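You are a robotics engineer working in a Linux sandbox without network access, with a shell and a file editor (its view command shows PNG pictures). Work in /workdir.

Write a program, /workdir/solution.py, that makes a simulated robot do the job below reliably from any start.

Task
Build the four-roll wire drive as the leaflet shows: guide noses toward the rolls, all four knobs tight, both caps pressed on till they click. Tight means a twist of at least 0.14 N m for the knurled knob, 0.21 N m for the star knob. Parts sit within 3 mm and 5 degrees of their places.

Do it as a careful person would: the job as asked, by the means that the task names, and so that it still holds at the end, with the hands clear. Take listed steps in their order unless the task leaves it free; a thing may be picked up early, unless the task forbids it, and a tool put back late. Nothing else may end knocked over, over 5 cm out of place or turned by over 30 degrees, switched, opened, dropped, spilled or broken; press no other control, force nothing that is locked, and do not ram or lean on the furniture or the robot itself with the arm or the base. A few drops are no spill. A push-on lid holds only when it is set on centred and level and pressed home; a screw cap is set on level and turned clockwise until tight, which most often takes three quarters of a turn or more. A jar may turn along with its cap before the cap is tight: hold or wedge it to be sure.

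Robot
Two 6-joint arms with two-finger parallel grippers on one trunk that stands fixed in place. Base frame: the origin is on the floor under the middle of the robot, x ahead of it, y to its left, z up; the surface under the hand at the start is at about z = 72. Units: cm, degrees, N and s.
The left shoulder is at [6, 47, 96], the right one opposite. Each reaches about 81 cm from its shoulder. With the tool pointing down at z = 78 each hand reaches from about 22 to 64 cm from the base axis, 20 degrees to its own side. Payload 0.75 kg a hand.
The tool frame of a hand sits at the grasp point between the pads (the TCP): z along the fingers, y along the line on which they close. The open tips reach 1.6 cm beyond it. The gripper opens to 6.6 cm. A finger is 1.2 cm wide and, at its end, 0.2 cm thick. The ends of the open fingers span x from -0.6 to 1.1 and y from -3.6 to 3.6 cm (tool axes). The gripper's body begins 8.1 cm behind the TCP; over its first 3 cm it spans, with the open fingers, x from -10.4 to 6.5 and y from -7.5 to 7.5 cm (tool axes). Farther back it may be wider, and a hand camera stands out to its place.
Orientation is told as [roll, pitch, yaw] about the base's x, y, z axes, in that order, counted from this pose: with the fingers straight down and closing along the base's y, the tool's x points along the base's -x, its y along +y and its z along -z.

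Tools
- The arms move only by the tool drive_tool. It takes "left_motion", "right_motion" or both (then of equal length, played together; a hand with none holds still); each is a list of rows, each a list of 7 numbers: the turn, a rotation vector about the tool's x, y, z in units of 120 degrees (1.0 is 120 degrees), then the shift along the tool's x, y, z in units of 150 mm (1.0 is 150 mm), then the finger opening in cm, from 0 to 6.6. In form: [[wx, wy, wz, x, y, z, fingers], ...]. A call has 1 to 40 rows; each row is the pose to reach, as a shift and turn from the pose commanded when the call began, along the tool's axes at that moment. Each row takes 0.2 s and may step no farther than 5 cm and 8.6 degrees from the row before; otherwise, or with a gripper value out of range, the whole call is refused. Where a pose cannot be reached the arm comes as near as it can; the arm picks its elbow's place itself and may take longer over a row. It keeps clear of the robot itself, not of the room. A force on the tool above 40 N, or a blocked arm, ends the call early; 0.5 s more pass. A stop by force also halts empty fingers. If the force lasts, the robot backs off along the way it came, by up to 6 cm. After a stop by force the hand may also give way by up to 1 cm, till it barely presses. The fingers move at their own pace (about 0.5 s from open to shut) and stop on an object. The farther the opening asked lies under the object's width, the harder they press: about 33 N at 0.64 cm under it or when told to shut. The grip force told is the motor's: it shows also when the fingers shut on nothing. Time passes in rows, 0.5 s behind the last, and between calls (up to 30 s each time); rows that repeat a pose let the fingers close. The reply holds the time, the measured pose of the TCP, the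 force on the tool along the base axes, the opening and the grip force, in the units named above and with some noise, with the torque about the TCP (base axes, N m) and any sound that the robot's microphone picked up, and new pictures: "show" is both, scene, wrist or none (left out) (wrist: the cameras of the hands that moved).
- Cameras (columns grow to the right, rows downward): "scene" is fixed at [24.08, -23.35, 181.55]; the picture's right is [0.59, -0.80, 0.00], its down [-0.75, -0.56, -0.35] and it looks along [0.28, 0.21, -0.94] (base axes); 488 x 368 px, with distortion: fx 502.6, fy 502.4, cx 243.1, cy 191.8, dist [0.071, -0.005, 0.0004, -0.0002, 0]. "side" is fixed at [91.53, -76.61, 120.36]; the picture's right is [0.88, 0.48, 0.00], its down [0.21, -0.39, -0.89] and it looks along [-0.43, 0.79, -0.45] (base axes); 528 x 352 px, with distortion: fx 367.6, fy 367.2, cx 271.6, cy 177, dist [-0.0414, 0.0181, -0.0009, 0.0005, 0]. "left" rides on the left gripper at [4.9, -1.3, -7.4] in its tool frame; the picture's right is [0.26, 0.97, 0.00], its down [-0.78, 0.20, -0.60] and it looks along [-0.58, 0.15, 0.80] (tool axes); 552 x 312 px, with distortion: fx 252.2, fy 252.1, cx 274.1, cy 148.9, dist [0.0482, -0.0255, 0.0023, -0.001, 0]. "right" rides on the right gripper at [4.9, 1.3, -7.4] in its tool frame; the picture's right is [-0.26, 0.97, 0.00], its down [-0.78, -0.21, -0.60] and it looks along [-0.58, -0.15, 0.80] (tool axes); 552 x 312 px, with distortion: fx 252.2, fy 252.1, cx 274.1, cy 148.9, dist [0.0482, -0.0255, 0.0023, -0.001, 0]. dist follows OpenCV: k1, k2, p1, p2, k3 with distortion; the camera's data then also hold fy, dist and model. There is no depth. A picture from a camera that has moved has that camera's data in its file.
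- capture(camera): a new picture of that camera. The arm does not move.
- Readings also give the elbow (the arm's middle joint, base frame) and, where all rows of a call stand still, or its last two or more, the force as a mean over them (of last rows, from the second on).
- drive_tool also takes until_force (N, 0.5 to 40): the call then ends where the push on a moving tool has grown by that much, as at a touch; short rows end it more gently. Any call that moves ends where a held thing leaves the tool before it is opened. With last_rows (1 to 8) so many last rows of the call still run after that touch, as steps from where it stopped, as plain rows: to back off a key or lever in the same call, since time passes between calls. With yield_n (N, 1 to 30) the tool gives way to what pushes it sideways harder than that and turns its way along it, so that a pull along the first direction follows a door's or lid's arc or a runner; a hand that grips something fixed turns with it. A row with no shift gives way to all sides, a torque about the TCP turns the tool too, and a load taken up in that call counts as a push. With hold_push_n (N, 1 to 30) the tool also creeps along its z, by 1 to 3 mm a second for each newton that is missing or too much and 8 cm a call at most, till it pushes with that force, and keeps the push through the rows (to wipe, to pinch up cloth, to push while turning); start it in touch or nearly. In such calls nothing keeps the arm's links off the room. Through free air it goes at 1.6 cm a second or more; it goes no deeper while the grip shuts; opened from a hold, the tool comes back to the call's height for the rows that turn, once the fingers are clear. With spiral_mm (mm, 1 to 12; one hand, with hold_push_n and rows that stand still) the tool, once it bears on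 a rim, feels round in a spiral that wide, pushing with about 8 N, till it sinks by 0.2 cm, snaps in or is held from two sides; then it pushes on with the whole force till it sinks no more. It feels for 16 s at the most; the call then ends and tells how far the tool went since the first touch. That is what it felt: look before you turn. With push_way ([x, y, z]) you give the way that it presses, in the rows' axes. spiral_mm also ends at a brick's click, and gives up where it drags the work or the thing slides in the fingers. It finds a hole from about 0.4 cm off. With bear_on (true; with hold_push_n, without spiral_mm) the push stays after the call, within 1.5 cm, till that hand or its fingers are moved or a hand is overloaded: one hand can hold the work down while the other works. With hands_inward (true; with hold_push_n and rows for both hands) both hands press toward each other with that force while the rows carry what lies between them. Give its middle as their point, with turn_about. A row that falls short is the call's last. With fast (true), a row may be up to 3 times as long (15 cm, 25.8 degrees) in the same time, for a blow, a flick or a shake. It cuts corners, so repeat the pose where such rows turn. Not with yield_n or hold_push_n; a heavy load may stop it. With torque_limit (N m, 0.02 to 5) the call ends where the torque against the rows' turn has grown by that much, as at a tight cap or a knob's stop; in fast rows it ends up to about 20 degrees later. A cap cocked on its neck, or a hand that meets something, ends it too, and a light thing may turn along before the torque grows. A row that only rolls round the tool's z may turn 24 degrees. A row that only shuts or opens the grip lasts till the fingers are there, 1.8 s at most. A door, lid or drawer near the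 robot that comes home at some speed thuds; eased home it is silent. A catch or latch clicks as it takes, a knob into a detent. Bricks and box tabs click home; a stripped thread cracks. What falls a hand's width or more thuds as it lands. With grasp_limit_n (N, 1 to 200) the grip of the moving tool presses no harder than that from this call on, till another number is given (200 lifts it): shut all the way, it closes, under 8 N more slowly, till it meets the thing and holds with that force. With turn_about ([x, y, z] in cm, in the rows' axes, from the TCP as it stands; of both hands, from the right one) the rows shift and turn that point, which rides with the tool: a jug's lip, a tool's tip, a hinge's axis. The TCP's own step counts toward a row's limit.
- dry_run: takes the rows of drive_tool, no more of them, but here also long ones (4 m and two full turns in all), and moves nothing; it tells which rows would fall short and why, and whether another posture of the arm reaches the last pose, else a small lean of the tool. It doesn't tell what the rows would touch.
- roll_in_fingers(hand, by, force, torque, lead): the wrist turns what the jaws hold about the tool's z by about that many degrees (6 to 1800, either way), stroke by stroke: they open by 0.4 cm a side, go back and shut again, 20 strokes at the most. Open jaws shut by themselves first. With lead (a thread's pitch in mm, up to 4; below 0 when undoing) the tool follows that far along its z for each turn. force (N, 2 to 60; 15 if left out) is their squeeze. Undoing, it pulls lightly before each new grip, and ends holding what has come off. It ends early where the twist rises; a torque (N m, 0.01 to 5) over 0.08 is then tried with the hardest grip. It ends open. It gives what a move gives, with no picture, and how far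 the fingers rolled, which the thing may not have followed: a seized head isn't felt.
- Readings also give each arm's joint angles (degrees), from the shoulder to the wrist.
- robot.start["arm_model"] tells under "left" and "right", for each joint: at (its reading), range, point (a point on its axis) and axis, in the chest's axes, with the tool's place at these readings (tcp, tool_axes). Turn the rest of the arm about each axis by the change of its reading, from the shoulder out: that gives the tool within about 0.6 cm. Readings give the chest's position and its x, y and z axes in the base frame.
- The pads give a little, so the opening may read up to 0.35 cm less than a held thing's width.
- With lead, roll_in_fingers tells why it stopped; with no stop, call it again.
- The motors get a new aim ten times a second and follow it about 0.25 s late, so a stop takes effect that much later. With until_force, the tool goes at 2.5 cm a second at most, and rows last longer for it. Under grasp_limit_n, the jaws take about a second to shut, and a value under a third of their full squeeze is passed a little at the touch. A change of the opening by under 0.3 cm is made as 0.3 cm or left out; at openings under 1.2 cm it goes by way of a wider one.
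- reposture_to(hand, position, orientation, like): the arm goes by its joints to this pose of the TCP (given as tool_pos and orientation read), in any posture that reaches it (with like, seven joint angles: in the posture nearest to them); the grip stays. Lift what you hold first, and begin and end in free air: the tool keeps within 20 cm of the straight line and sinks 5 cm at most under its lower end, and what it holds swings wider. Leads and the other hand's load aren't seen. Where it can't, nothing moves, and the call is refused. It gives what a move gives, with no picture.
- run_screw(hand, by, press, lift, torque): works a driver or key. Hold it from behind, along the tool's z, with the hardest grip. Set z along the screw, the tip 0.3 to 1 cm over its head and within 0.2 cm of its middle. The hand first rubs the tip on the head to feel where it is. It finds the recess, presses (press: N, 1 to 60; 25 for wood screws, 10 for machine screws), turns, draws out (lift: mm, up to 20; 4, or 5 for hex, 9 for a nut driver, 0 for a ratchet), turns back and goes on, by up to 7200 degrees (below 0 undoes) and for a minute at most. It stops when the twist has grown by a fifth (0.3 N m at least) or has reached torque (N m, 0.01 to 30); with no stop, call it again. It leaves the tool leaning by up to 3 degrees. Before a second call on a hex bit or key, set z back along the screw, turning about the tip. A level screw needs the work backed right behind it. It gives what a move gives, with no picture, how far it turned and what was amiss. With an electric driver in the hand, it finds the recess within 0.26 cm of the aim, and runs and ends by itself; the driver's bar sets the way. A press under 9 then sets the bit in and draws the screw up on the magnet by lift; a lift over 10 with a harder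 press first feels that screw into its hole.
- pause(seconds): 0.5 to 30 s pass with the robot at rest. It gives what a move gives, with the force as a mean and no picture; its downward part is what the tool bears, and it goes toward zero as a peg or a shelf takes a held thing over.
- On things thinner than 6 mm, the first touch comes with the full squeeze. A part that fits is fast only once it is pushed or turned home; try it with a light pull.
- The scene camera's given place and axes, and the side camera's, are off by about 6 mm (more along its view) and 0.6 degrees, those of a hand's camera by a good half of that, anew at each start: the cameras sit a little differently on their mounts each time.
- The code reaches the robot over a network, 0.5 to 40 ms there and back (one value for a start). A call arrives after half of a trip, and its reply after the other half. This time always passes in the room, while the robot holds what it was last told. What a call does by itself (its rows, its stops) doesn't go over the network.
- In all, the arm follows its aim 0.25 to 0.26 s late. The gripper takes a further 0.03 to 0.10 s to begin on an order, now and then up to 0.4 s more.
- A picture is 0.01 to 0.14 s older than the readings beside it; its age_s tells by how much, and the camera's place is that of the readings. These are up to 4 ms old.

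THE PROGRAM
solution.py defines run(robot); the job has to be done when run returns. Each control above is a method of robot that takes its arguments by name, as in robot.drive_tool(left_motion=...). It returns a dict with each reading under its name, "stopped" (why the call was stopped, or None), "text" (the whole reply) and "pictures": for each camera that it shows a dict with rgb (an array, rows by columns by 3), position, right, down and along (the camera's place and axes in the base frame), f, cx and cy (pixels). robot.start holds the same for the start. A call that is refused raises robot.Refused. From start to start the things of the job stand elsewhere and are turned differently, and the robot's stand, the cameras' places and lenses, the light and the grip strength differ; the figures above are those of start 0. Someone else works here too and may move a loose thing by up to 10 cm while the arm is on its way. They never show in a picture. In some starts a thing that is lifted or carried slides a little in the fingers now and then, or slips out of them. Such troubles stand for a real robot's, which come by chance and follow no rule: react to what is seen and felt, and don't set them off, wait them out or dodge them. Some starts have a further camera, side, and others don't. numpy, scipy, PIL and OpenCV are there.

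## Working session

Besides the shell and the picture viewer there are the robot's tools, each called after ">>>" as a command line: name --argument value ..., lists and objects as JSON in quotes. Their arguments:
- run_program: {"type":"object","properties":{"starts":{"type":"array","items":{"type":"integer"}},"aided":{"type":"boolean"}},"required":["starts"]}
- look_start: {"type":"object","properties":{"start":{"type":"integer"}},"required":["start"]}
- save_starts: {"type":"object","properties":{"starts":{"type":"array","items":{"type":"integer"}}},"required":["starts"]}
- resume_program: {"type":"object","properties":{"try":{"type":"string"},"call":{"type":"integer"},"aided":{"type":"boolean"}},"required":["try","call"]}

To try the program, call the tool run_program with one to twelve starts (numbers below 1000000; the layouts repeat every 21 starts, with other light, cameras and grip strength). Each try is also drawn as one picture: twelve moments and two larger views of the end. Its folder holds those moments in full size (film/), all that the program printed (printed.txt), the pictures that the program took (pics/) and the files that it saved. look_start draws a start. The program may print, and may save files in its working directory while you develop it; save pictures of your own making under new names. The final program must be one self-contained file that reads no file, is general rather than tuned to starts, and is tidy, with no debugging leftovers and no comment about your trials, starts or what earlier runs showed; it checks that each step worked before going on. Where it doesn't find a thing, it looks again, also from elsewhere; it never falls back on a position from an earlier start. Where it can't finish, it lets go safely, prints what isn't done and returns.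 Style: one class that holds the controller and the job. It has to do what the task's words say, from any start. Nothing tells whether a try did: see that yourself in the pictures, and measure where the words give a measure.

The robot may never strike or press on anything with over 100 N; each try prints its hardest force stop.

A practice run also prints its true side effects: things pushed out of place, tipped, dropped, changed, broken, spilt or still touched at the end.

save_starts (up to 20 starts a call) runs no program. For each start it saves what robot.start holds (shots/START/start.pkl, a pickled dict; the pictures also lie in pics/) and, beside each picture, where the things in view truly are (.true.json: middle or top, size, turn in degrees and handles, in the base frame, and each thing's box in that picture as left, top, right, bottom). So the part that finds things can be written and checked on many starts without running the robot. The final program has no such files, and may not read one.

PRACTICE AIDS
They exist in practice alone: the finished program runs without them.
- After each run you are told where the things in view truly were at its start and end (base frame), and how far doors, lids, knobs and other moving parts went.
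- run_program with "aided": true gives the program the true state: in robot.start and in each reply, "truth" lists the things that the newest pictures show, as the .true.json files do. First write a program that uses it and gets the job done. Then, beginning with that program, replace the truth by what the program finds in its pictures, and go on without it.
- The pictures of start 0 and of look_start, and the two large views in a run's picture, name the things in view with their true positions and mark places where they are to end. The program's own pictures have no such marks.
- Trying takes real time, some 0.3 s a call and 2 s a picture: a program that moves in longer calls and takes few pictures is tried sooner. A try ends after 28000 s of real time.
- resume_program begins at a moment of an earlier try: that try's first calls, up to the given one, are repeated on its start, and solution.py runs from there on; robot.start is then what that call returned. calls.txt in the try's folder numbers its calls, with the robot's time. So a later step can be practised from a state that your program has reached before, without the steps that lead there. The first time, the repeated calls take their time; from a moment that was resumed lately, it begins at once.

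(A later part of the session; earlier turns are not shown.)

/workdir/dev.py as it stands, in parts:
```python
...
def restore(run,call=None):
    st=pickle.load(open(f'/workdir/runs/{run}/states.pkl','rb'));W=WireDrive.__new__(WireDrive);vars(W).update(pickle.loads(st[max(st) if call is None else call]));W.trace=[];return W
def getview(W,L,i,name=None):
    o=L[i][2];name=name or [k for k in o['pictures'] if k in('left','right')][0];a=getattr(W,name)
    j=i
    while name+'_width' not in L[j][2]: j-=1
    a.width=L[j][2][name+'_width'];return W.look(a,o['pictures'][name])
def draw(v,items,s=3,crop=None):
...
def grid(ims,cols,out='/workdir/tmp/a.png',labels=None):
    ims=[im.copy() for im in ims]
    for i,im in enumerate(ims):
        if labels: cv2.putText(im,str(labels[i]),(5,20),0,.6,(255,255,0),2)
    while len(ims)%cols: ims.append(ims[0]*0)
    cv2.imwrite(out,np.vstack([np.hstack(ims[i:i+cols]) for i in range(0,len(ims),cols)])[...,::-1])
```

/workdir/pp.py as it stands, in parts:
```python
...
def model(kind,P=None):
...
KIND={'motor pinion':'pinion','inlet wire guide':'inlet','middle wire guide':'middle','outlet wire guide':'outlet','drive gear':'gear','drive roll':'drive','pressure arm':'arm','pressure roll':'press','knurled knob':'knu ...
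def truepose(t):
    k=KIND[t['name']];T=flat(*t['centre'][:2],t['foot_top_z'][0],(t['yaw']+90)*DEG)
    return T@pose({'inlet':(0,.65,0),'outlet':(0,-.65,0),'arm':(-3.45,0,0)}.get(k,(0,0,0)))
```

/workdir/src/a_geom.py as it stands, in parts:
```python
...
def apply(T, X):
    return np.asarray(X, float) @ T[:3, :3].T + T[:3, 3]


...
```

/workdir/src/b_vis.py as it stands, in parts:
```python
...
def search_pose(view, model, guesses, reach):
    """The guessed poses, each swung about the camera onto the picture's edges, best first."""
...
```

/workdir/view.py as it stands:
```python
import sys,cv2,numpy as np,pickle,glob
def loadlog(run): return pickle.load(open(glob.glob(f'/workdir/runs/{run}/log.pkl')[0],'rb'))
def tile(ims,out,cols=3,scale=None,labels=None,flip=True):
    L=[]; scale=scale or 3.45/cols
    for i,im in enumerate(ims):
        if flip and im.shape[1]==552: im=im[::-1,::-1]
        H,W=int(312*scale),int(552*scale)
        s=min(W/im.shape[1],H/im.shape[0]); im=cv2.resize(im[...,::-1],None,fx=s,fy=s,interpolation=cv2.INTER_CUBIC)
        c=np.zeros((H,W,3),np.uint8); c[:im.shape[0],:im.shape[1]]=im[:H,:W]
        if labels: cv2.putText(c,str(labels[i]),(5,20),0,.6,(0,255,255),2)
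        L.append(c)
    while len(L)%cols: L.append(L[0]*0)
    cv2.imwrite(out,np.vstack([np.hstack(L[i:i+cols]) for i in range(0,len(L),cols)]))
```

```bash
cd /workdir; cat src/b_vis.py src/c_shape.py
```

```text
# ---------------------------------------------------------------- pictures and edge fitting
# An edge model is an array of rows: a point, the edge's direction, and the way to its darker side.

def make_view(picture, T=None):
    if T is None:
        u, _, v = np.linalg.svd(np.transpose([picture['right'], picture['down'], picture['along']]))
        T = pose(picture['position'], u @ v)
    rgb = np.asarray(picture['rgb'], np.float32)
    return SimpleNamespace(
        T=T, rgb=rgb, smooth=cv2.GaussianBlur(rgb, (0, 0), .6), size=np.array(rgb.shape[1::-1]),
        focal=np.array([picture['f'], picture.get('fy', picture['f'])]),
        centre=np.array([picture['cx'], picture['cy']]),
        dist=np.array(picture.get('dist', [0] * 5), float), blockers=[], free=np.ones(rgb.shape[:2], bool))


def project(view, X):
    Y = (np.asarray(X, float) - view.T[:3, 3]) @ view.T[:3, :3]
    z = np.maximum(Y[..., 2], .05)
    x, y, k = Y[..., 0] / z, Y[..., 1] / z, view.dist
    r = np.minimum(x * x + y * y, 2.2)
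    d = 1 + r * (k[0] + r * (k[1] + r * k[4]))
    return np.stack([x * d + 2 * k[2] * x * y + k[3] * (r + 2 * x * x),
                     y * d + 2 * k[3] * x * y + k[2] * (r + 2 * y * y)], -1) * view.focal + view.centre


def rays(view, pixels):
    K = np.array([[view.focal[0], 0, view.centre[0]], [0, view.focal[1], view.centre[1]], [0, 0, 1]])
    n = cv2.undistortPoints(np.array(pixels, float).reshape(-1, 1, 2), K, view.dist).reshape(-1, 2)
    d = np.c_[n, np.ones(len(n))] @ view.T[:3, :3].T
    return d / np.linalg.norm(d, axis=1)[:, None]


def sample(image, pixels, how=cv2.INTER_CUBIC):
    m = pixels.astype(np.float32)
    return cv2.remap(image, m[..., 0], m[..., 1], how, borderMode=cv2.BORDER_REPLICATE)


def in_frame(view, X, margin=3):
    u = project(view, X)
    ahead = (X - view.T[:3, 3]) @ view.T[:3, 2] > 1
    return ahead & (u > margin).all(-1) & (u < view.size - 1 - margin).all(-1)


def hidden(X, eye, solids):
    """Which points lie behind one of the convex solids (rows of outward planes) as seen from the eye."""
    out = np.zeros(len(X), bool)
    for S in solids:
        a, b = (eye - X) @ S[:, :3].T, -S[:, 3] - X @ S[:, :3].T
        t = b / np.where(np.abs(a) < 1e-9, 1e-9, a)
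        out |= np.maximum(np.where(a < 0, t, -1).max(1), 0) < np.minimum(np.where(a >= 0, t, 2).min(1), 1)
    return out


def circle(r, n=16, x=0., y=0., start=0.):
    a = start + np.arange(n) * 2 * np.pi / n
    return np.c_[x + r * np.cos(a), y + r * np.sin(a)]


def rectangle(a, b, x=0., y=0.):
    return np.array([[x - a, y - b], [x + a, y - b], [x + a, y + b], [x - a, y + b]])


def prism(outline, z0, z1, shrink=.03):
    e = np.roll(outline, -1, 0) - outline
    n = np.c_[e[:, 1], -e[:, 0]] / np.linalg.norm(e, axis=1)[:, None]
    sides = np.c_[n, np.zeros(len(n)), shrink - (n * outline).sum(1)]
    return np.vstack([sides, [0, 0, 1, shrink - z1], [0, 0, -1, z0 + shrink]])


def line(a, b, n, dark=(0, 0, 0)):
    a, b = np.array(a, float), np.array(b, float)
    t = (.1 + .8 * (np.arange(n) + .5) / n)[:, None]
    return np.c_[a + (b - a) * t, np.tile(np.r_[(b - a) / np.linalg.norm(b - a), dark], (n, 1))]


def arc(r, z, n, middle=0., half=np.pi, x=0., y=0., out=0, up=0):
    a = middle + half * (2 * (np.arange(n) + .5) / n - 1)
    c, s, o = np.cos(a), np.sin(a), np.ones(n)
    return np.c_[x + r * c, y + r * s, z * o, -s, c, 0 * o, out * c, out * s, up * o]


def flanks(r, z0, z1, n, eye, x=0., y=0., out=0):
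    """The two outlines of an upright cylinder."""
    a = np.arctan2(eye[1] - y, eye[0] - x)
    h = np.arccos(min(1, r / np.hypot(eye[0] - x, eye[1] - y)))
    ways = [np.array([np.cos(b), np.sin(b), 0]) for b in (a - h, a + h)]
    return np.vstack([line((x, y, z0) + r * w, (x, y, z1) + r * w, n, out * w) for w in ways])


def visible_edges(view, model, T):
    """Model edges that the view can see, in the model's frame."""
    eye = apply(inv(T), view.T[:3, 3])
    E, solids = model(eye)
    X = apply(T, E[:, :3])
    return E[in_frame(view, X) & ~hidden(E[:, :3], eye, solids) & ~hidden(X, view.T[:3, 3], view.blockers)]


def edge_pixels(view, E, T):
    u = project(view, apply(T, E[:, :3]))
    t = project(view, apply(T, E[:, :3] + .01 * E[:, 3:6])) - u
    t /= np.linalg.norm(t, axis=1)[:, None] + 1e-12
    return u, t, np.c_[t[:, 1], -t[:, 0]]


def match_edges(view, E, T, reach):
    """For each model edge: the nearest picture edge across it, the normal, and whether there is one."""
    u, t, n = edge_pixels(view, E, T)
    s = np.arange(-reach - 1, reach + 1.01, .5)
    P = sum(sample(view.smooth, u[:, None] + n[:, None] * s[:, None] + t[:, None] * k) for k in (-1, 0, 1)) / 3
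    d, s = P[:, 2:] - P[:, :-2], s[1:-1]
    g = np.linalg.norm(d, axis=2) / (np.linalg.norm(P[:, 1:-1], axis=2) + 40)
    darker = ((project(view, apply(T, E[:, :3] + .01 * E[:, 6:9])) - u) * n).sum(1)
    peak = (g[:, 1:-1] >= g[:, 2:]) & (g[:, 1:-1] > g[:, :-2]) & (g[:, 1:-1] > .012)
    peak &= d[:, 1:-1].sum(2) * np.sign(darker)[:, None] <= 0
    score = np.where(peak, np.sqrt(g[:, 1:-1]) * np.exp(-.5 * (s[1:-1] / (.6 * reach)) ** 2), 0)
    i, k, found = score.argmax(1) + 1, np.arange(len(u)), score.max(1) > 0
    a, b, c = g[k, i - 1], g[k, i], g[k, i + 1]
    offset = s[i] + .25 * (a - c) / np.minimum(a - 2 * b + c, -1e-9)
    return u + n * (offset * found)[:, None], n, found


def fit_pose(views, model, T, sigma, reaches=(4, 3, 2), prior=None):
    """Pose that puts a model's edges on those of the pictures; sigma is the prior's spread in the model's axes."""
    prior, weight = T if prior is None else prior, 1 / np.array(sigma, float)
    nudges = [step(k * 1e-4) for k in np.eye(6)]
    fit = SimpleNamespace(T=T, share=0., count=0, rows=np.zeros((1, 7)))
    for reach in reaches:
        matches = [(v, E, *match_edges(v, E, T, reach))
                   for v in views for E in [visible_edges(v, model, T)] if len(E)]
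        if not matches:
            return fit
        found = np.hstack([m[4] for m in matches])
        for _ in range(3):
            across = [np.hstack([((project(v, apply(M, E[:, :3])) - u) * n).sum(1) for v, E, u, n, _ in matches])
                      for M in [T] + [T @ N for N in nudges]]
            e, J = -across[0], (np.array(across[1:]) - across[0]).T / 1e-4
            w = np.sqrt(found / (1 + (e / (.25 * reach)) ** 2)) / .5
            A = np.vstack([J * w[:, None], np.diag(weight)])
            d = np.linalg.lstsq(A, np.r_[e * w, gap(T, prior) * weight], rcond=None)[0]
            T, e = T @ step(d), e - J @ d
    return SimpleNamespace(T=T, share=(found & (np.abs(e) < .9)).mean(), count=len(e), rows=np.c_[J, e] * w[:, None])


def edge_field(view):
    """Edge directions of a picture as doubled angles, weighted by a saturating strength."""
    if not hasattr(view, 'field'):
        image = cv2.GaussianBlur(view.smooth, (0, 0), .8)
        scale = 8 * (np.linalg.norm(image, axis=2, keepdims=True) + 40)
        gx, gy = cv2.Sobel(image, cv2.CV_32F, 1, 0) / scale, cv2.Sobel(image, cv2.CV_32F, 0, 1) / scale
        xx, xy, yy = (gx * gx).sum(2), (gx * gy).sum(2), (gy * gy).sum(2)
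        m = np.sqrt(xx + yy) + 1e-6
        view.field = np.dstack([xx - yy, 2 * xy]) * (view.free / (m + .02) / m)[..., None].astype(np.float32)
    return view.field


def best_shift(view, E, T, reach):
    """Picture shift that lays most model edges on picture edges, and its score."""
    u, _, n = edge_pixels(view, E, T)
    field = np.pad(edge_field(view), ((reach, reach), (reach, reach), (0, 0)))
    w = 2 * reach + 1
    score = np.zeros((w, w), np.float32)
    for (x, y), (nx, ny) in zip(np.round(u).astype(int), n):
        score += field[y:y + w, x:x + w] @ np.float32([nx * nx - ny * ny, 2 * nx * ny])
    row, column = np.unravel_index(score.argmax(), score.shape)
    return np.array([column, row]) - reach, score.max() / (len(u) + 10)


def search_pose(view, model, guesses, reach):
    """The guessed poses, each swung about the camera onto the picture's edges, best first."""
    eye, ranked = view.T[:3, 3], []
    for T in guesses:
        E = visible_edges(view, model, T)
        if len(E) >= 10:
            shift, score = best_shift(view, E, T, reach)
            u = project(view, apply(T, E[:, :3])).mean(0)
            swing = step(np.r_[eye, np.cross(*rays(view, [u, u + shift]))]) @ pose(-eye)
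            ranked.append((score, swing @ T))
    return [T for _, T in sorted(ranked, key=lambda entry: -entry[0])]


def condense(fit, floor):
    """A fit as seven-column rows [A | b] with cost |A d - b|, loosened by the model's own error."""
    rows = np.linalg.qr(fit.rows, mode='r')[:6]
    A = rows[:, :6] * floor
    return np.linalg.solve(np.linalg.cholesky(np.eye(len(rows)) + A @ A.T), rows)


def spread(shift, turn):
    return np.r_[np.broadcast_to(shift, 3), np.broadcast_to(turn, 3) * DEG]


# ---------------------------------------------------------------- shapes of the plate and the fingers
# Plate frame: on its top face at the middle pocket, x away from the robot.

PLATE_HEIGHT = 5.3
PLATE_OUTLINE = rectangle(9.462, 10.458, x=2.009)
POCKETS = (8., 0., -8.)
LANES = (3.6, -3.6)
MOTOR_X, SHAFT_X, PIN_X, STUD_X = -3.763, -2.034, 5.61, 8.914
POSTS = [(x, y, r, z0, z1) for y in LANES for x, r, z0, z1 in (
    (SHAFT_X, .485, 0, 2.213), (SHAFT_X, .279, 2.213, 3.148), (PIN_X, .283, 0, 1.371), (STUD_X, .294, 0, 2.105))]
FACES = ((0, -1), (1, -1), (0, 1), (1, 1))


def plate_model(eye):
    E, solids = [], [prism(PLATE_OUTLINE, -.92, -.11)]
    for i, (axis, sign) in enumerate(FACES):
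        a, b = PLATE_OUTLINE[i - 1], PLATE_OUTLINE[i]
        z = -.919 if (eye[axis] - a[axis]) * sign > 0 else -.116
        E.append(line((*a, z), (*b, z), 14))
    for y in POCKETS:
        outer, inner = rectangle(.917, 1.416, y=y), rectangle(.647, 1.146, y=y)
        for i, (axis, sign) in enumerate(FACES):
            facing = (eye[axis] - outer[i, axis]) * sign / np.linalg.norm(eye - (0, y, 0))
            if abs(facing) > .25:
                wall = outer if facing > 0 else inner
                E += [line((*wall[i - 1], z), (*wall[i], z), 4 - i % 2, dark) for z, dark in ((0, UP), (.42, -UP))]
        for sign in (-1, 1):
            solids.append(prism(rectangle(.138, 1.416, sign * .779, y), 0, .42, .04))
            solids.append(prism(rectangle(.917, .138, 0, y + sign * 1.278), 0, .42, .04))
    for x, y, r, z0, z1 in POSTS:
        near, plain = np.arctan2(eye[1] - y, eye[0] - x), int(x != STUD_X)
        solids.append(prism(circle(r, 16, x, y), z0, z1, .02))
        E.append(flanks(r, z0, z1, 4, eye, x, y))
        if z0 == 0:
            E.append(arc(r, 0, 3, near, 1, x, y, up=plain))
        E.append(arc(r, z1 - .05, 3, near, 1, x, y, up=-1) if r > .4 else
                 arc(r - .07, z1, 3, near + np.pi, .9, x, y, up=plain))
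    foot, top = circle(.459, 6, MOTOR_X), circle(.369, 6, MOTOR_X)
    solids.append(prism(foot, 0, 1.336, .02))
    for i in range(6):
        E += [line((*foot[i - 1], 0), (*foot[i], 0), 1), line((*top[i - 1], 1.386), (*top[i], 1.386), 1),
              line((*foot[i], 0), (*foot[i], 1.286), 3)]
    return np.vstack(E), solids


# Cross-sections of a finger along the tool's z: z, far x, near x, inner y, outer y (from the pad's plane).
FINGER = np.array([[1.731, -.196, .75, 0, .227], [-1.569, -1.387, 1.427, 0, 1.63],
                   [-4.3, -2.7, 2.9, 0, 3.2], [-8., -2.9, 2.9, 0, 4.2]])


def finger_model(opening):
    E = []
    for side in (-1, 1):
        for a, b, n, dark in (((-.196, .004, 1.731), (-2.001, .499, -3.269), 14, (1, 1, 0)),
                              ((-.196, .004, 1.731), (.75, .004, 1.731), 6, (0, 1, 0)),
                              ((.75, .227, 1.731), (1.427, 1.63, -1.569), 14, (-1, -1, 0))):
            a, b = np.add([a, b], (0, opening / 2, 0)) * (1, side, 1)
            E.append(line(a, b, n, np.multiply(dark, (1, side, 1))))
    return lambda eye: (np.vstack(E), [])


def finger_blocks(opening, grow=0.):
    """Corner points of the convex pieces of both fingers, in the tool frame."""
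    return [np.array([(x, side * (opening / 2 + y), z + grow) for z, far, near, inner, outer in FINGER[i:i + 2]
                      for x in (far - grow, near + grow) for y in (inner - grow, outer + grow)])
            for side in (-1, 1) for i in range(2)]
```

```bash
cd /workdir; cat src/e_core.py src/x_dev.py mk.py dev.py
```

```text
# ---------------------------------------------------------------- the controller and the job

FRICTION = np.array([.22, .75, .55, .12, .15, .3]) * DEG
CALIBRATION_PRIOR = np.r_[3, 3, .4, 3 * DEG, np.tile(np.r_[[3 * DEG] * 6, spread((.3, .3, .45), .35)], 2)]


class WireDrive:
    def __init__(self, robot):
        self.robot = robot
        self.reply = start = robot.start
        self.arms = [self.describe_arm(start, name, side) for name, side in (('left', 1), ('right', -1))]
        self.left, self.right = self.arms
        self.plate = None
        self.trace = []
        self.sightings = []
        self.calibration = np.zeros(len(CALIBRATION_PRIOR))

    @staticmethod
    def describe_arm(start, name, side):
        model = start['arm_model'][name]
        points = np.array(model['point'] + [model['tcp']])
        upper, fore, hand = np.linalg.norm(points[[3, 5, 7]] - points[[1, 3, 5]], axis=1)
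        arm = SimpleNamespace(name=name, side=side, shoulder=points[1] + start['chest position'],
                              links=(0, upper, fore, 0, 0, hand), offset=np.zeros(6), bias=np.zeros((2, 6)),
                              way=np.zeros(6), grip=start[name + '_width'], width=start[name + '_width'])
        tool = read_pose(start, name)
        arm.q = inverse(arm, tool)
        arm.command = arm.q - WireDrive.sag(arm, arm.q)
        arm.mount = arm.nominal_mount = inv(tool) @ make_view(start['pictures'][name]).T
        return arm

    # ------------------------------------------------------------ moving

    @staticmethod
    def sag(arm, q):
        """How far the joints come to rest beyond their command under the hand's weight."""
        T, J = forward(arm, q, True)
        lever = (J[:3].T + np.cross(J[3:].T, T[:3, :3] @ (-4, 0, -10)))[:, 2]
        return (np.array([.05, 0, -.9, 0, .7, 0]) - np.array([0, .015, .02, .2, .06, .2]) * lever) * DEG

    def tool(self, arm):
        """Where the tool truly is."""
        return forward(arm, arm.q + arm.offset)

    def note(self, reply):
        self.reply = reply
        for arm in self.arms:
            arm.q = inverse(arm, read_pose(reply, arm.name))
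            arm.width = reply[arm.name + '_width']

    def send(self, arm, commands, grips=None, pace=3., **options):
        """Play joint commands as drive_tool rows; False if the robot cut them short."""
        grips = [arm.grip] * len(commands) if grips is None else grips
        rows, last = [], arm.command
        for q, grip in zip(commands, grips):
            sweep = np.abs(forward(arm, last, True)[1] @ (q - last))
            n = int(max(np.linalg.norm(sweep[:3]) / pace, np.linalg.norm(sweep[3:]) / (6.5 * DEG),
                        np.abs(q - last).max() / (7.5 * DEG))) + 1
            rows += [(last + (q - last) * (i + 1) / n, grip) for i in range(n)]
            last = q
        while rows:
            batch, rows = rows[:40], rows[40:]
            origin = forward(arm, arm.command)
            motion = [[*map(float, np.roll(gap(origin, forward(arm, q)), 3) / np.repeat([120 * DEG, 15], 3)),
                       float(np.clip(grip, 0, 6.6))] for q, grip in batch]
            extra = {key: value for key, value in options.items() if key != 'show' or not rows}
            self.note(self.robot.drive_tool(**{arm.name + '_motion': motion}, **extra))
            arm.command, arm.grip = batch[-1]
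            if self.reply['stopped'] or 'out of reach' in self.reply['text'] or 'hold_push_n' in options:
                arm.command, arm.way = arm.q - self.sag(arm, arm.q), np.zeros(6)
                return False
        return True

    def aim(self, arm, q, way):
        """Command that brings the joints to the true angles q when they arrive going that way."""
        q = q - arm.offset
        return q - self.sag(arm, q) + FRICTION * way - (arm.bias[0] * (1 - way) + arm.bias[1] * (1 + way)) / 2

    def follow(self, arm, path, grips=None, rest=0, **options):
        """Go through true joint angles, leading each joint by its friction."""
        last, commands = arm.q + arm.offset, []
        for q in path:
            moving = np.abs(q - last) > .06 * DEG
            arm.way = np.where(moving, np.sign(q - last), arm.way)
            last = np.where(moving, q, last)
            commands.append(self.aim(arm, q, arm.way))
        grips = None if grips is None else list(grips) + [grips[-1]] * rest
        return self.send(arm, commands + commands[-1:] * rest, grips, **options)

    def straight(self, arm, goal, stride=1.):
        """Joint angles along a straight, eased line from the tool's pose to the goal."""
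        start = self.tool(arm)
        d = gap(start, goal)
        n = int(1.5 * max(np.linalg.norm(d[:3]) / stride, np.linalg.norm(d[3:]) / (5 * DEG))) + 1
        return [inverse(arm, blend(start, goal, t)) for t in ease(n)]

    def curved(self, arm, start, goal):
        """Eased line in joint space, which keeps the wrist from folding through its singularity."""
        d = gap(forward(arm, start), forward(arm, goal))
        n = int(1.5 * max(np.linalg.norm(d[:3]) / 3.5, np.abs(goal - start).max() / (7 * DEG))) + 2
        return [start + (goal - start) * t for t in ease(n)]

    def learn(self, arm, target, joints):
        """Book what the joints missed their target by on the side they came from."""
        miss = (arm.q + arm.offset - target) * joints
        for row, way in enumerate((-1, 1)):
            arm.bias[row] += miss * np.where(arm.way == way, 1, .3)
        arm.bias = arm.bias.clip(-2 * DEG, 2 * DEG)

    def glide(self, arm, goal, stride=1., **options):
        path = self.straight(arm, goal, stride)
        moving = np.abs(path[-1] - arm.q - arm.offset) > .3 * DEG
        done = self.follow(arm, path, **options)
        if done:
            self.learn(arm, path[-1], moving)
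        return done

    def travel(self, arm, goal, height=85., **options):
        """Up, across at a safe height and down."""
        start = self.tool(arm)
        top = [lifted(T, max(0, height - T[2, 3])) for T in (start, goal)]
        path = self.straight(arm, top[0], 2.) if top[0][2, 3] > start[2, 3] + .3 else [arm.q + arm.offset]
        path += self.curved(arm, path[-1], inverse(arm, top[1]))
        drop = top[1][2, 3] - goal[2, 3]
        if drop > 0:
            path += [inverse(arm, lifted(goal, drop * (1 - t))) for t in ease(int(drop * .75) + 2)]
        arm.bias *= .5
        done = self.follow(arm, path, **options)
        if done:
            self.learn(arm, path[-1], np.abs(path[-1] - path[max(-len(path), -4)]) > .3 * DEG)
        return done

    def settle(self, arm, goal, point=(0, 0, 0), slack=(.04, .04, .15, .8, .8, .6), tries=6):
        """Bring a point of the tool to its goal; the last bit is left to the wrist, which sticks least."""
        scale = spread(slack[:3], slack[3:])
        for attempt in range(tries + 1):
            q = arm.q + arm.offset
            T, J = forward(arm, q, True)
            J[:3] += np.cross(J[3:].T, T[:3, :3] @ point).T
            error = np.r_[apply(goal, point) - apply(T, point), T[:3, :3] @ gap(T, goal)[3:]] / scale
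            if np.abs(error).max() < 1 or attempt == tries:
                break
            J /= scale[:, None]
            for joints in ([3, 4, 5], [0, 3, 4, 5], [1, 3, 4, 5], [2, 3, 4, 5], [0, 1, 3, 4, 5], range(6)):
                change = np.zeros(6)
                change[list(joints)] = np.linalg.lstsq(J[:, list(joints)], error, rcond=None)[0]
                if np.abs(error - J @ change).max() < .7:
                    break
            moving = np.abs(change) > .04 * DEG
            arm.way = np.where(moving, np.sign(change), arm.way)
            self.send(arm, [np.where(moving, self.aim(arm, q + change, arm.way), arm.command)] * 2)
            self.learn(arm, q + change, moving)
            self.trace.append((arm.name, error * scale, change, arm.q + arm.offset - q))
        return np.abs(error).max()

    # ------------------------------------------------------------ looking

    def look(self, arm, picture=None):
        """The hand camera's picture at its calibrated pose, with the fingers marked as blocking."""
        if picture is None:
            picture = self.robot.capture(camera=arm.name)['pictures'][arm.name]
        view = make_view(picture)
        view.arm, view.opening = arm, arm.width
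        view.q = inverse(arm, view.T @ inv(arm.nominal_mount))
        self.locate(view)
        blocked = np.zeros(view.free.shape, np.uint8)
        for block in finger_blocks(view.opening, .2):
            outline = cv2.convexHull(project(view, apply(view.tool, block)).astype(np.int32))
            cv2.fillConvexPoly(blocked, outline, 1)
        view.free = blocked == 0
        return view

    def locate(self, view):
        view.tool = forward(view.arm, view.q + view.arm.offset)
        view.T = view.tool @ view.arm.mount
        view.blockers = [ConvexHull(apply(view.tool, b)).equations for b in finger_blocks(view.opening, .1)]

    def set_calibration(self, x):
        self.calibration = x
        self.plate = pose(x[:3]) @ self.plate_guess @ flat(0, 0, 0, x[3])
        for arm, own in zip(self.arms, x[4:].reshape(2, 12)):
            arm.offset, arm.mount = own[:6], arm.nominal_mount @ step(own[6:])

    def calibrate(self):
        """Joint offsets, camera mounts and plate pose that explain all sightings of the plate and fingers."""
        def residuals(x):
            self.set_calibration(x)
            out = [x / CALIBRATION_PRIOR]
            for arm, q, seen, rows in self.sightings:
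                expected = inv(arm.mount)
                if q is not None:
                    expected = expected @ inv(forward(arm, q + arm.offset)) @ self.plate
                r = rows[:, :6] @ gap(seen, expected) - rows[:, 6]
                out.append(r / (1 + r @ r / 100) ** .25)
            return np.hstack(out)
        self.set_calibration(least_squares(residuals, self.calibration, x_scale=CALIBRATION_PRIOR, max_nfev=15).x)

    def sight_fingers(self, view):
        bare = SimpleNamespace(**{**vars(view), 'blockers': [], 'free': np.ones_like(view.free)})
        model = finger_model(view.opening)
        fits = [fit_pose([bare], model, T, spread(.5, 1), (10, 6, 4, 3, 2))
                for T in search_pose(bare, model, [view.tool], 25)]
        if fits and fits[0].share > .7:
            self.sightings.append((view.arm, None, inv(view.T) @ fits[0].T, condense(fits[0], spread(.01, .1))))
        return fits[0].share if fits else 0

    def sight_plate(self, view, doubt):
        """Find the plate in a view whose pose may be off by `doubt` degrees."""
        along, guesses = view.T[:3, 2], []
        middle = view.T[:3, 3] + 15 * along
        for roll in np.arange(-(doubt // 2), doubt // 2 + 1) * 2 * DEG:
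            for depth in ((-1.6, 0, 1.6) if doubt > 4 else (-.7, 0, .7) if doubt > 1 else (0,)):
                guesses.append(step(np.r_[middle + depth * along, roll * along]) @ pose(-middle) @ self.plate)
        fits = [fit_pose([view], plate_model, T, spread(2, 5), (6, 4, 3, 2))
                for T in search_pose(view, plate_model, guesses, int(8 * doubt))[:4]]
        best = max(fits, key=lambda fit: fit.share, default=None)
        view.fit = best
        if best is None or best.share < .72 or best.count < 90:
            return False
        self.sightings.append((view.arm, view.q, inv(view.T) @ best.T, condense(best, spread(.02, .1))))
        return True

    # ------------------------------------------------------------ finding the plate

    def park(self, arm):
        self.travel(arm, pose((27, 38 * arm.side, 96), hand_axes(-10 * DEG * arm.side, 0)), 88.)

    def viewpoint(self, arm, target, heading, tilt, distance):
        """Tool pose whose camera sees the target between and beyond the fingers."""
        R = hand_axes(heading, tilt)
        return pose(target - R @ (arm.mount[:3, 3] * (1, 0, 1) + distance * np.array([-.5, 0, .87])), R)

    def bearing(self, arm, point):
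        return np.arctan2(point[1] - arm.shoulder[1], point[0] - arm.shoulder[0])

    def in_reach(self, arm, T, elbow=24.):
        q = (inverse(arm, T) - arm.offset) / DEG
        return elbow < q[2] < 150 and 14 < q[4] < 118 and abs(q[3]) < 165 and abs(q[5]) < 165

    def guess_plate(self):
        """Rough place of the plate from the scene camera: the patch of its size that is greyer than the table."""
        view = make_view(self.robot.capture(camera='scene')['pictures']['scene'])
        xs, ys = np.arange(25, 85, .25), np.arange(-40, 40, .25)
        grid = np.stack([*np.meshgrid(xs, ys, indexing='ij'), np.full((len(xs), len(ys)), TABLE + PLATE_HEIGHT)], -1)
        image = np.log(sample(view.smooth, project(view, grid)).clip(0) + 8)
        blue = image[..., 2] - image[..., :2].mean(2)
        grey = np.float32(np.abs(blue - np.median(blue[in_frame(view, grid)]) - .25) < .13) * in_frame(view, grid)
        score = 2 * cv2.blur(grey, (83, 75)) - cv2.blur(grey, (99, 91))
        i, j = np.unravel_index(score.argmax(), score.shape)
        return flat(xs[i] - PLATE_OUTLINE[:, 0].mean(), ys[j], TABLE + PLATE_HEIGHT)

    def calibrate_arm(self, arm):
        middle, found = apply(self.plate, (1, 0, 0)), 0
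        for turn, tilt, distance in ((-25, 12, 24), (-45, 22, 17), (0, 0, 36), (32, 10, 30), (30, 33, 17),
                                     (0, 18, 16), (-15, 8, 30), (15, 20, 22), (-35, 15, 20), (0, 10, 25)):
            heading = self.bearing(arm, middle) - turn * DEG * arm.side
            poses = [self.viewpoint(arm, middle, heading, (tilt + extra) * DEG, distance) for extra in range(0, 25, 3)]
            poses = [T for T in poses if self.in_reach(arm, T) and T[2, 3] > middle[2] + 6]
            if not poses:
                continue
            self.travel(arm, poses[0], 0., rest=2, show='wrist')
            view = self.look(arm, self.reply['pictures'][arm.name])
            if found < 3:
                self.sight_fingers(view)
            if self.sight_plate(view, 8 if found == 0 else 4 if found < 3 else 2):
                found += 1
                self.calibrate()
            if found == 6:
                break
        return found >= 4


import pickle, base64, zlib
np.set_printoptions(precision=2,suppress=True,linewidth=220,floatmode='fixed')
class Tap:
    def __init__(s,robot): s._r=robot;s.start=robot.start;s.Refused=robot.Refused;s.log=[('start',{},robot.start,None)];s.W=None;s.truth={};s.states={}
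    def __getattr__(s,name):
        f=getattr(s._r,name)
        def call(**k):
            W=s.W
            o=f(**k)
            s.log.append((name,k,o,dict(cal=W.calibration.copy(),cmd=[a.command.copy() for a in W.arms],way=[a.way.copy() for a in W.arms],note=getattr(W,'stage',''))))
            if o.get('stopped') or 'out of reach' in o.get('text','') : print('  [%d] stopped:'%(len(s.log)-1),o.get('stopped'),[l for l in o['text'].split('\n') if 'reach' in l])
            return o
        return call
    def mark(s,label=''):
        d={k:v for k,v in vars(s.W).items() if k not in ('robot','reply','trace')}
        s.states[len(s.log)-1]=pickle.dumps(d);print('== mark',len(s.log)-1,label,'t',s.W.reply['time'])
    def save(s): pickle.dump(s.log,open('log.pkl','wb'));pickle.dump(s.states,open('states.pkl','wb'));pickle.dump(s.W.trace,open('trace.pkl','wb'))
def begin(robot,state=None):
    R=Tap(robot)
    if state is None: W=WireDrive(R)
    else:
        W=WireDrive.__new__(WireDrive);vars(W).update(pickle.loads(zlib.decompress(base64.b64decode(state))));W.robot=R;W.reply=robot.start;W.trace=[]
    R.W=W;return R,W
def run(robot):
    R,W=begin(robot,globals().get('STATE'))
    try: experiment(R,W)
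    except Exception:
        import traceback;print(traceback.format_exc())
    R.save()
import sys,glob,pickle,base64,zlib
# mk.py experiment.py [run call]
s=''.join(open(f).read() for f in sorted(glob.glob('src/[a-x]_*.py')))+'\n'+open(sys.argv[1]).read()
if len(sys.argv)>2:
    st=pickle.load(open(f'runs/{sys.argv[2]}/states.pkl','rb'));s+='\nSTATE=%r\n'%base64.b64encode(zlib.compress(st[int(sys.argv[3])])).decode()
open('solution.py','w').write(s);compile(s,'solution.py','exec')
import glob
for f in sorted(glob.glob('/workdir/src/[a-x]_*.py')): exec(compile(open(f).read(),f,'exec'))
from view import *
def restore(run,call=None):
    st=pickle.load(open(f'/workdir/runs/{run}/states.pkl','rb'));W=WireDrive.__new__(WireDrive);vars(W).update(pickle.loads(st[max(st) if call is None else call]));W.trace=[];return W
def getview(W,L,i,name=None):
    o=L[i][2];name=name or [k for k in o['pictures'] if k in('left','right')][0];a=getattr(W,name)
    j=i
    while name+'_width' not in L[j][2]: j-=1
    a.width=L[j][2][name+'_width'];return W.look(a,o['pictures'][name])
def draw(v,items,s=3,crop=None):
    im=cv2.resize(v.rgb.astype(np.uint8),None,fx=s,fy=s,interpolation=cv2.INTER_CUBIC)
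    for model,T,col in items:
        E=visible_edges(v,model,T)
        if not len(E): continue
        u,t,n=edge_pixels(v,E,T)
        for a,b in zip(u,t):
            a=(a+.5)*s-.5;cv2.line(im,tuple(((a-b*2)*16).astype(int).tolist()),tuple(((a+b*2)*16).astype(int).tolist()),col,1,cv2.LINE_AA,4)
    if crop is not None:
        c=(project(v,crop[0])*s).astype(int);r=crop[1];im=np.pad(im,((r,r),(r,r),(0,0)));c=np.clip(c,0,v.size*s).astype(int);im=im[c[1]:c[1]+2*r,c[0]:c[0]+2*r]
    return np.ascontiguousarray(im[::-1,::-1])
def grid(ims,cols,out='/workdir/tmp/a.png',labels=None):
    ims=[im.copy() for im in ims]
    for i,im in enumerate(ims):
        if labels: cv2.putText(im,str(labels[i]),(5,20),0,.6,(255,255,0),2)
    while len(ims)%cols: ims.append(ims[0]*0)
    cv2.imwrite(out,np.vstack([np.hstack(ims[i:i+cols]) for i in range(0,len(ims),cols)])[...,::-1])
```

```bash
cd /workdir; cat pp.py t10.py; ls runs 2>/dev/null; ls -d 0* tries 2>/dev/null; find . -maxdepth 2 -name 'calls.txt' | head -20
```

```text
from dev import *
def box_edges(eye, outline, z0, z1, counts):
    E=[]
    facing=[(eye[axis]-outline[i,axis])*sign/np.linalg.norm(eye-(*outline[i],z1)) for i,(axis,sign) in enumerate(FACES)]
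    for i in range(4):
        n=counts[i%2]
        E.append(line((*outline[i-1],z1),(*outline[i],z1),n))
        if facing[i]>.12: E.append(line((*outline[i-1],z0),(*outline[i],z0),n))
        if max(facing[i],facing[(i+1)%4])>.12: E.append(line((*outline[i],z0),(*outline[i],z1),counts[2]))
    return E
def toothed(tip,root,count,z,eye=None,out=0):
    P=np.empty((2*count,2));P[0::2]=circle(tip,count);P[1::2]=circle(root,count,start=np.pi/count)
    E=np.vstack([line((*P[i-1],z),(*P[i],z),1) for i in range(2*count)])
    return E
def near(eye,x=0,y=0): return np.arctan2(eye[1]-y,eye[0]-x)
def front(E,eye,lim=.3):
    return E[(E[:,:2]@eye[:2])>lim*np.linalg.norm(E[:,:2],axis=1)*np.linalg.norm(eye[:2])]
PAR=dict(
 pinion=dict(tip=1.8,root=1.55,h=1.0,hex=.49,ph=0.,N=34),
 gear=dict(tip=2.2,root=1.95,h=1.0,bore=.51,N=42),
 drive=dict(r=1.98,red=1.7,h=1.2,bore=.51,rb=1.98,zb=.03),
 press=dict(r=1.98,h=1.2,bore=.52,rb=1.98,zb=.03,rf=2.),
 knurl=dict(r=1.28,h=1.4,bore=.3,rb=1.28,zb=.03,rf=1.28),
 star=dict(h=2.,bore=.33,ring=.55,r=1.48,amp=.12,z1=1.75,z0=.75,hub=.9),
 cap=dict(r=.9,z1=1.2,rb=.88,zb=.02,rf=.89),
 guide=dict(a=.59,b=1.09,h=2.58,zb=.02,nz=1.65,r0=.38,r1=.13,ny=2.4),
 arm=dict(x0=-1.1,x1=8.,b=1.09,h=.78,zb=.02,px=3.6,pr=.33,sx=6.9,sr=.4,ar=.5,ah=2.05,tr=.33,th=3.),
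)
def model(kind,P=None):
    g=SimpleNamespace(**(P or PAR[{'inlet':'guide','outlet':'guide','middle':'guide'}.get(kind,kind)]))
    def f(eye):
        a=near(eye);S=[]
        if kind=='pinion':
            H=circle(g.hex,6);E=[line((*H[i-1],g.h),(*H[i],g.h),4,(-(H[i]+H[i-1])[0],-(H[i]+H[i-1])[1],0)) for i in range(6)]
            T=toothed(g.tip,g.root,g.N,g.h);R=about(2,g.ph);T[:,:3]=T[:,:3]@R.T;T[:,3:6]=T[:,3:6]@R.T
            E+=[T,front(T-np.r_[0,0,g.h,[0]*6],eye,.5)]
        elif kind=='gear':
            T=toothed(g.tip,g.root,g.N,g.h);E=[arc(g.bore,g.h,24,out=-1),T,front(T-np.r_[0,0,g.h,[0]*6],eye,.5)]
        elif kind=='drive': E=[arc(g.bore,g.h,20,out=-1),arc(g.red,g.h,32,out=-1),arc(g.r,g.h,24),arc(g.rb,g.zb,8,a,1.1)]
        elif kind=='press': E=[arc(g.bore,g.h,24,out=-1),arc(g.r,g.h,36),arc(g.rb,g.zb,10,a,1.2),flanks(g.rf,0,g.h,3,eye)]
        elif kind=='knurl': E=[arc(g.bore,g.h,16,out=-1),arc(g.r,g.h,28),arc(g.rb,g.zb,12,a,1.2),flanks(g.rf,0,g.h,4,eye)]
        elif kind=='cap': E=[arc(g.r,g.z1,12,a,1.6),arc(g.rb,g.zb,12,a,1.3),flanks(g.rf,0,g.z1,5,eye),arc(g.r,g.z1+.0,8,a+np.pi,1.2)]
        elif kind=='star':
            t=np.arange(48)*np.pi/24;r=g.r+g.amp*np.cos(6*t);Q=np.c_[r*np.cos(t),r*np.sin(t)]
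            T=np.vstack([line((*Q[i-1],g.z1),(*Q[i],g.z1),1) for i in range(48)])
            E=[arc(g.bore,g.h,14,out=-1),arc(g.ring,g.h,20,out=1),T,front(T-np.r_[0,0,g.z1-g.z0,[0]*6],eye,.3),arc(g.hub,0,6,a,1.)];S=[prism(circle(g.r-.1),g.z0,g.z1-.1,.1)]
        elif kind=='arm':
            O=rectangle((g.x1-g.x0)/2,g.b,(g.x1+g.x0)/2);E=box_edges(eye,O,g.zb,g.h,(4,12,1))
            E+=[arc(g.pr,g.h,12,x=g.px,out=-1),arc(g.sr,g.h,12,x=g.sx,out=-1),flanks(g.ar,g.h,g.ah,4,eye),arc(g.ar,g.h,6,a,1.2),flanks(g.tr,g.ah,g.th-.1,3,eye),arc(g.tr-.07,g.th,4,a+np.pi,1.)]
            S=[prism(circle(g.ar),g.h,g.ah),prism(circle(g.tr),g.ah,g.th)]
        else:
            O=rectangle(g.a,g.b);E=box_edges(eye,O,g.zb,g.h,(7,4,7));S=[prism(O,0,g.h,.05)]
            s={'inlet':-1,'outlet':1,'middle':0}[kind]
            if s:
                w=np.cross((0,1,0),eye-(0,0,g.nz));w/=np.linalg.norm(w)
                E+=[line((0,s*g.b,g.nz)+k*g.r0*w,(0,s*g.ny,g.nz)+k*g.r1*w,6) for k in (-1,1)]
        return np.vstack(E),S
    return f
KIND={'motor pinion':'pinion','inlet wire guide':'inlet','middle wire guide':'middle','outlet wire guide':'outlet','drive gear':'gear','drive roll':'drive','pressure arm':'arm','pressure roll':'press','knurled knob':'knurl','star knob':'star','axle cap':'cap'}
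def truepose(t):
    k=KIND[t['name']];T=flat(*t['centre'][:2],t['foot_top_z'][0],(t['yaw']+90)*DEG)
    return T@pose({'inlet':(0,.65,0),'outlet':(0,-.65,0),'arm':(-3.45,0,0)}.get(k,(0,0,0)))
from pp import *
L=loadlog('007_start1');W=restore('007_start1')
G={}
for i in range(100,len(L)):
    t=L[i][3]['note']
    if L[i][2]['pictures'] and t: G.setdefault(KIND[t['name']],(t,[]))[1].append(getview(W,L,i))
# teeth count
for k,r,h in (('pinion',1.66,1.),('gear',2.06,1.)):
    t,V=G[k];v=V[1];T=truepose(t)
    m=lambda eye:(np.vstack([arc(.48,h,24,out=-1),arc(r,h,40)]),[])
    T=fit_pose([v],m,search_pose(v,m,[T],40)[0],spread((2,2,.3),.1)).T
    for rr in (r-.15,r-.08,r,r+.08,r+.15):
        s=sample(v.smooth,project(v,apply(T,np.c_[circle(rr,720),np.full(720,h)]))[None])[0].sum(1);F=abs(np.fft.rfft(s));print(k,rr,F[20:60].argmax()+20,F[20:60].max().round())
003_start12
004_start0
005_start0
005_start12
006_start12
007_start1
008_start1
009_start1
```

```bash
cd /workdir; cat view.py; cat exp.py; ls runs/007_start1 | head; tail -30 runs/007_start1/printed.txt
```

```text
import sys,cv2,numpy as np,pickle,glob
def loadlog(run): return pickle.load(open(glob.glob(f'/workdir/runs/{run}/log.pkl')[0],'rb'))
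def tile(ims,out,cols=3,scale=None,labels=None,flip=True):
    L=[]; scale=scale or 3.45/cols
    for i,im in enumerate(ims):
        if flip and im.shape[1]==552: im=im[::-1,::-1]
        H,W=int(312*scale),int(552*scale)
        s=min(W/im.shape[1],H/im.shape[0]); im=cv2.resize(im[...,::-1],None,fx=s,fy=s,interpolation=cv2.INTER_CUBIC)
        c=np.zeros((H,W,3),np.uint8); c[:im.shape[0],:im.shape[1]]=im[:H,:W]
        if labels: cv2.putText(c,str(labels[i]),(5,20),0,.6,(0,255,255),2)
        L.append(c)
    while len(L)%cols: L.append(L[0]*0)
    cv2.imwrite(out,np.vstack([np.hstack(L[i:i+cols]) for i in range(0,len(L),cols)]))
def experiment(R,W):
    a=W.right
    T=pose((52,-8,85),hand_axes(40*DEG,20*DEG));W.travel(a,T)
    c=a.command.copy()
    for i in range(14): W.stage='zero';W.send(a,[c])
    for i in range(8): W.stage='pause';W.note(R.pause(seconds=.5))
    for i in range(10): W.stage='zero5';W.send(a,[c]*5)
    for i in range(14): c=c.copy();c[0]+=.05*DEG*(-1)**i;W.stage='waist';W.send(a,[c])
    for i in range(12):
        W.stage='back';d=np.array([0,-2,-1,0,3,0])*DEG;W.send(a,[c+d*t for t in (1,1,1,.8,.6,.4,.25,.12,.05,0,0)])
    for i in range(12):
        W.stage='dither';d=np.array([0,0,0,1,1,1.])*DEG;W.send(a,[c+d*t for t in (1,1,-.8,-.8,.6,.6,-.45,-.45,.3,.3,-.15,-.15,0)])
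    R.mark('end')
calls.txt
film
film.png
log.pkl
pics
printed.txt
solution.py
states.pkl
trace.pkl
  settle 0.9 1 [0.03 0.00 0.04]
  after glide [-0.28  0.01 -0.39]
  settle 2.6 6 [0.10 0.04 0.27]
after travel [-0.03  0.02  0.21] [ 48.06 -21.30  33.72 -23.72  60.24  56.81] [[ 0.14  0.34  0.43 -0.16  0.20 -0.47]
 [ 0.04  0.25  0.10  0.49 -0.08 -0.27]]
  settle 4.2 6 [-0.17 -0.11 -0.39]
  after glide [0.02 0.06 0.03]
  settle 3.3 6 [0.06 0.12 0.35]
  settle 1.7 6 [0.06 0.01 0.05]
  settle 0.5 5 [-0.01 -0.02  0.01]
  after glide [0.42 0.48 0.55]
  settle 0.5 6 [ 0.01  0.02 -0.00]
after travel [-0.19  0.58  0.39] [ 48.57 -44.64  88.27  -6.51  26.73  13.88] [[ 0.22 -0.13  0.94  0.83 -0.33 -0.19]
 [ 0.03 -0.16  0.81  0.13 -0.37 -0.01]]
  settle 0.8 2 [-0.03 -0.01 -0.03]
  after glide [ 0.04 -0.06 -0.01]
  settle 0.8 1 [-0.03  0.00 -0.05]
  settle 3.4 6 [-0.14  0.04 -0.25]
  settle 1.8 6 [-0.07  0.02  0.08]
  after glide [-0.12 -0.26 -0.26]
  settle 1.2 6 [ 0.01 -0.05 -0.07]
elbow 26 [ 0.72 -0.52  2.50 -0.35  0.05  0.99] [39.4, 58.9, 0.0, 39.8, 0.9, 38.3, -1.2]
elbow 22 [ 0.58 -0.31  2.05 -0.06  0.50  0.40] [39.3, 61.1, 0.0, 35.3, 1.1, 38.8, -1.6]
elbow 19 [ 0.62 -0.24  2.07 -0.22  0.21  0.56] [39.3, 62.8, 0.0, 32.2, 1.1, 38.6, -1.6]
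elbow 16 [ 0.57 -0.66  3.23 -0.13 -0.33  0.47] [39.3, 64.0, 0.0, 30.1, 1.1, 38.1, -1.5]
elbow 13 [ 0.54 -0.21  2.34 -0.03  0.11  0.46] [39.3, 65.7, 0.0, 26.7, 1.1, 38.4, -1.5]
elbow 10 [ 0.56  0.14  1.49 -0.16  0.41  0.67] [39.3, 67.6, 0.0, 22.7, 1.1, 38.7, -1.4]
elbow 7 [ 0.53  0.58  1.84 -0.10 -0.08  0.61] [39.3, 69.8, 0.0, 19.5, 1.1, 38.6, -1.4]
elbow 4 [ 0.53  0.13  2.25 -0.07 -0.14  0.61] [39.2, 71.1, 0.0, 16.4, 1.1, 38.8, -1.4]
== mark 199 end t 471.2
```

View /workdir/start0/pics/000_scene.png

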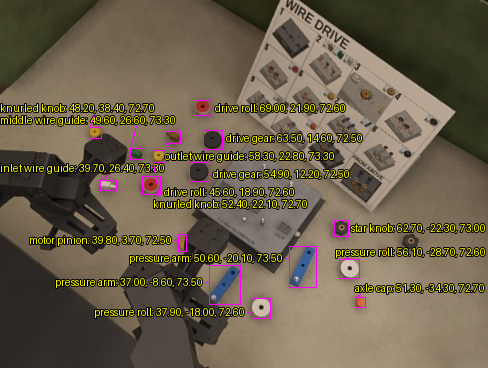

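```bash
cd /workdir; cat > t11.py <<'E'
from pp import *
L=loadlog('007_start1');W=restore('007_start1')
G={}
for i in range(100,len(L)):
    t=L[i][3]['note']
    if L[i][2]['pictures'] and t: G.setdefault(KIND[t['name']],(t,[]))[1].append(getview(W,L,i))
ims=[];lab=[]
for k,(t,V) in G.items():
    print(k,len(V),t)
    for v in V[:4]:
        T=truepose(t);m=model(k)
        T2=search_pose(v,m,[T],40)
        T2=T2[0] if T2 else T
        ims.append(draw(v,[],3,(apply(T2,(3 if k=='arm' else 0,0,.6)),120)));lab.append(k)
grid(ims,8,labels=lab)
E
rm -f tmp/a.png; python t11.py
```

```text
pinion 5 {'name': 'motor pinion', 'centre': [41.4, 8.5, 72.5], 'size': [3.5, 3.5, 1.0], 'yaw': -122.0, 'tilt': 0, 'foot_top_z': [72.0, 73.0]}
inlet 4 {'name': 'inlet wire guide', 'centre': [47.3, 25.6, 73.3], 'size': [3.5, 1.2, 2.6], 'yaw': -117.0, 'tilt': 0, 'foot_top_z': [72.0, 74.6]}
middle 5 {'name': 'middle wire guide', 'centre': [60.6, 30.2, 73.3], 'size': [2.2, 1.2, 2.6], 'yaw': -117.0, 'tilt': 0, 'foot_top_z': [72.0, 74.6]}
outlet 5 {'name': 'outlet wire guide', 'centre': [66.7, 23.1, 73.3], 'size': [3.5, 1.2, 2.6], 'yaw': -84.0, 'tilt': 0, 'foot_top_z': [72.0, 74.6]}
gear 5 {'name': 'drive gear', 'centre': [49.9, 10.0, 72.5], 'size': [4.3, 4.3, 1.0], 'yaw': -122.0, 'tilt': 0, 'foot_top_z': [72.0, 73.0]}
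drive 4 {'name': 'drive roll', 'centre': [43.2, 18.1, 72.6], 'size': [4.0, 4.0, 1.2], 'yaw': -63.0, 'tilt': 0, 'foot_top_z': [72.0, 73.2]}
arm 4 {'name': 'pressure arm', 'centre': [47.0, -19.7, 73.5], 'size': [2.2, 9.1, 3.0], 'yaw': -68.0, 'tilt': 0, 'foot_top_z': [72.0, 75.0]}
press 4 {'name': 'pressure roll', 'centre': [35.5, -19.2, 72.6], 'size': [4.0, 4.0, 1.2], 'yaw': -80.0, 'tilt': 0, 'foot_top_z': [72.0, 73.2]}
knurl 5 {'name': 'knurled knob', 'centre': [62.6, 21.3, 72.7], 'size': [2.6, 2.6, 1.4], 'yaw': -111.0, 'tilt': 0, 'foot_top_z': [72.0, 73.4]}
star 5 {'name': 'star knob', 'centre': [55.2, -23.8, 73.0], 'size': [3.2, 3.2, 2.0], 'yaw': -91.0, 'tilt': 0, 'foot_top_z': [72.0, 74.0]}
cap 4 {'name': 'axle cap', 'centre': [58.3, -38.9, 72.7], 'size': [1.8, 1.8, 1.4], 'yaw': -80.0, 'tilt': 0, 'foot_top_z': [72.0, 73.4]}
```

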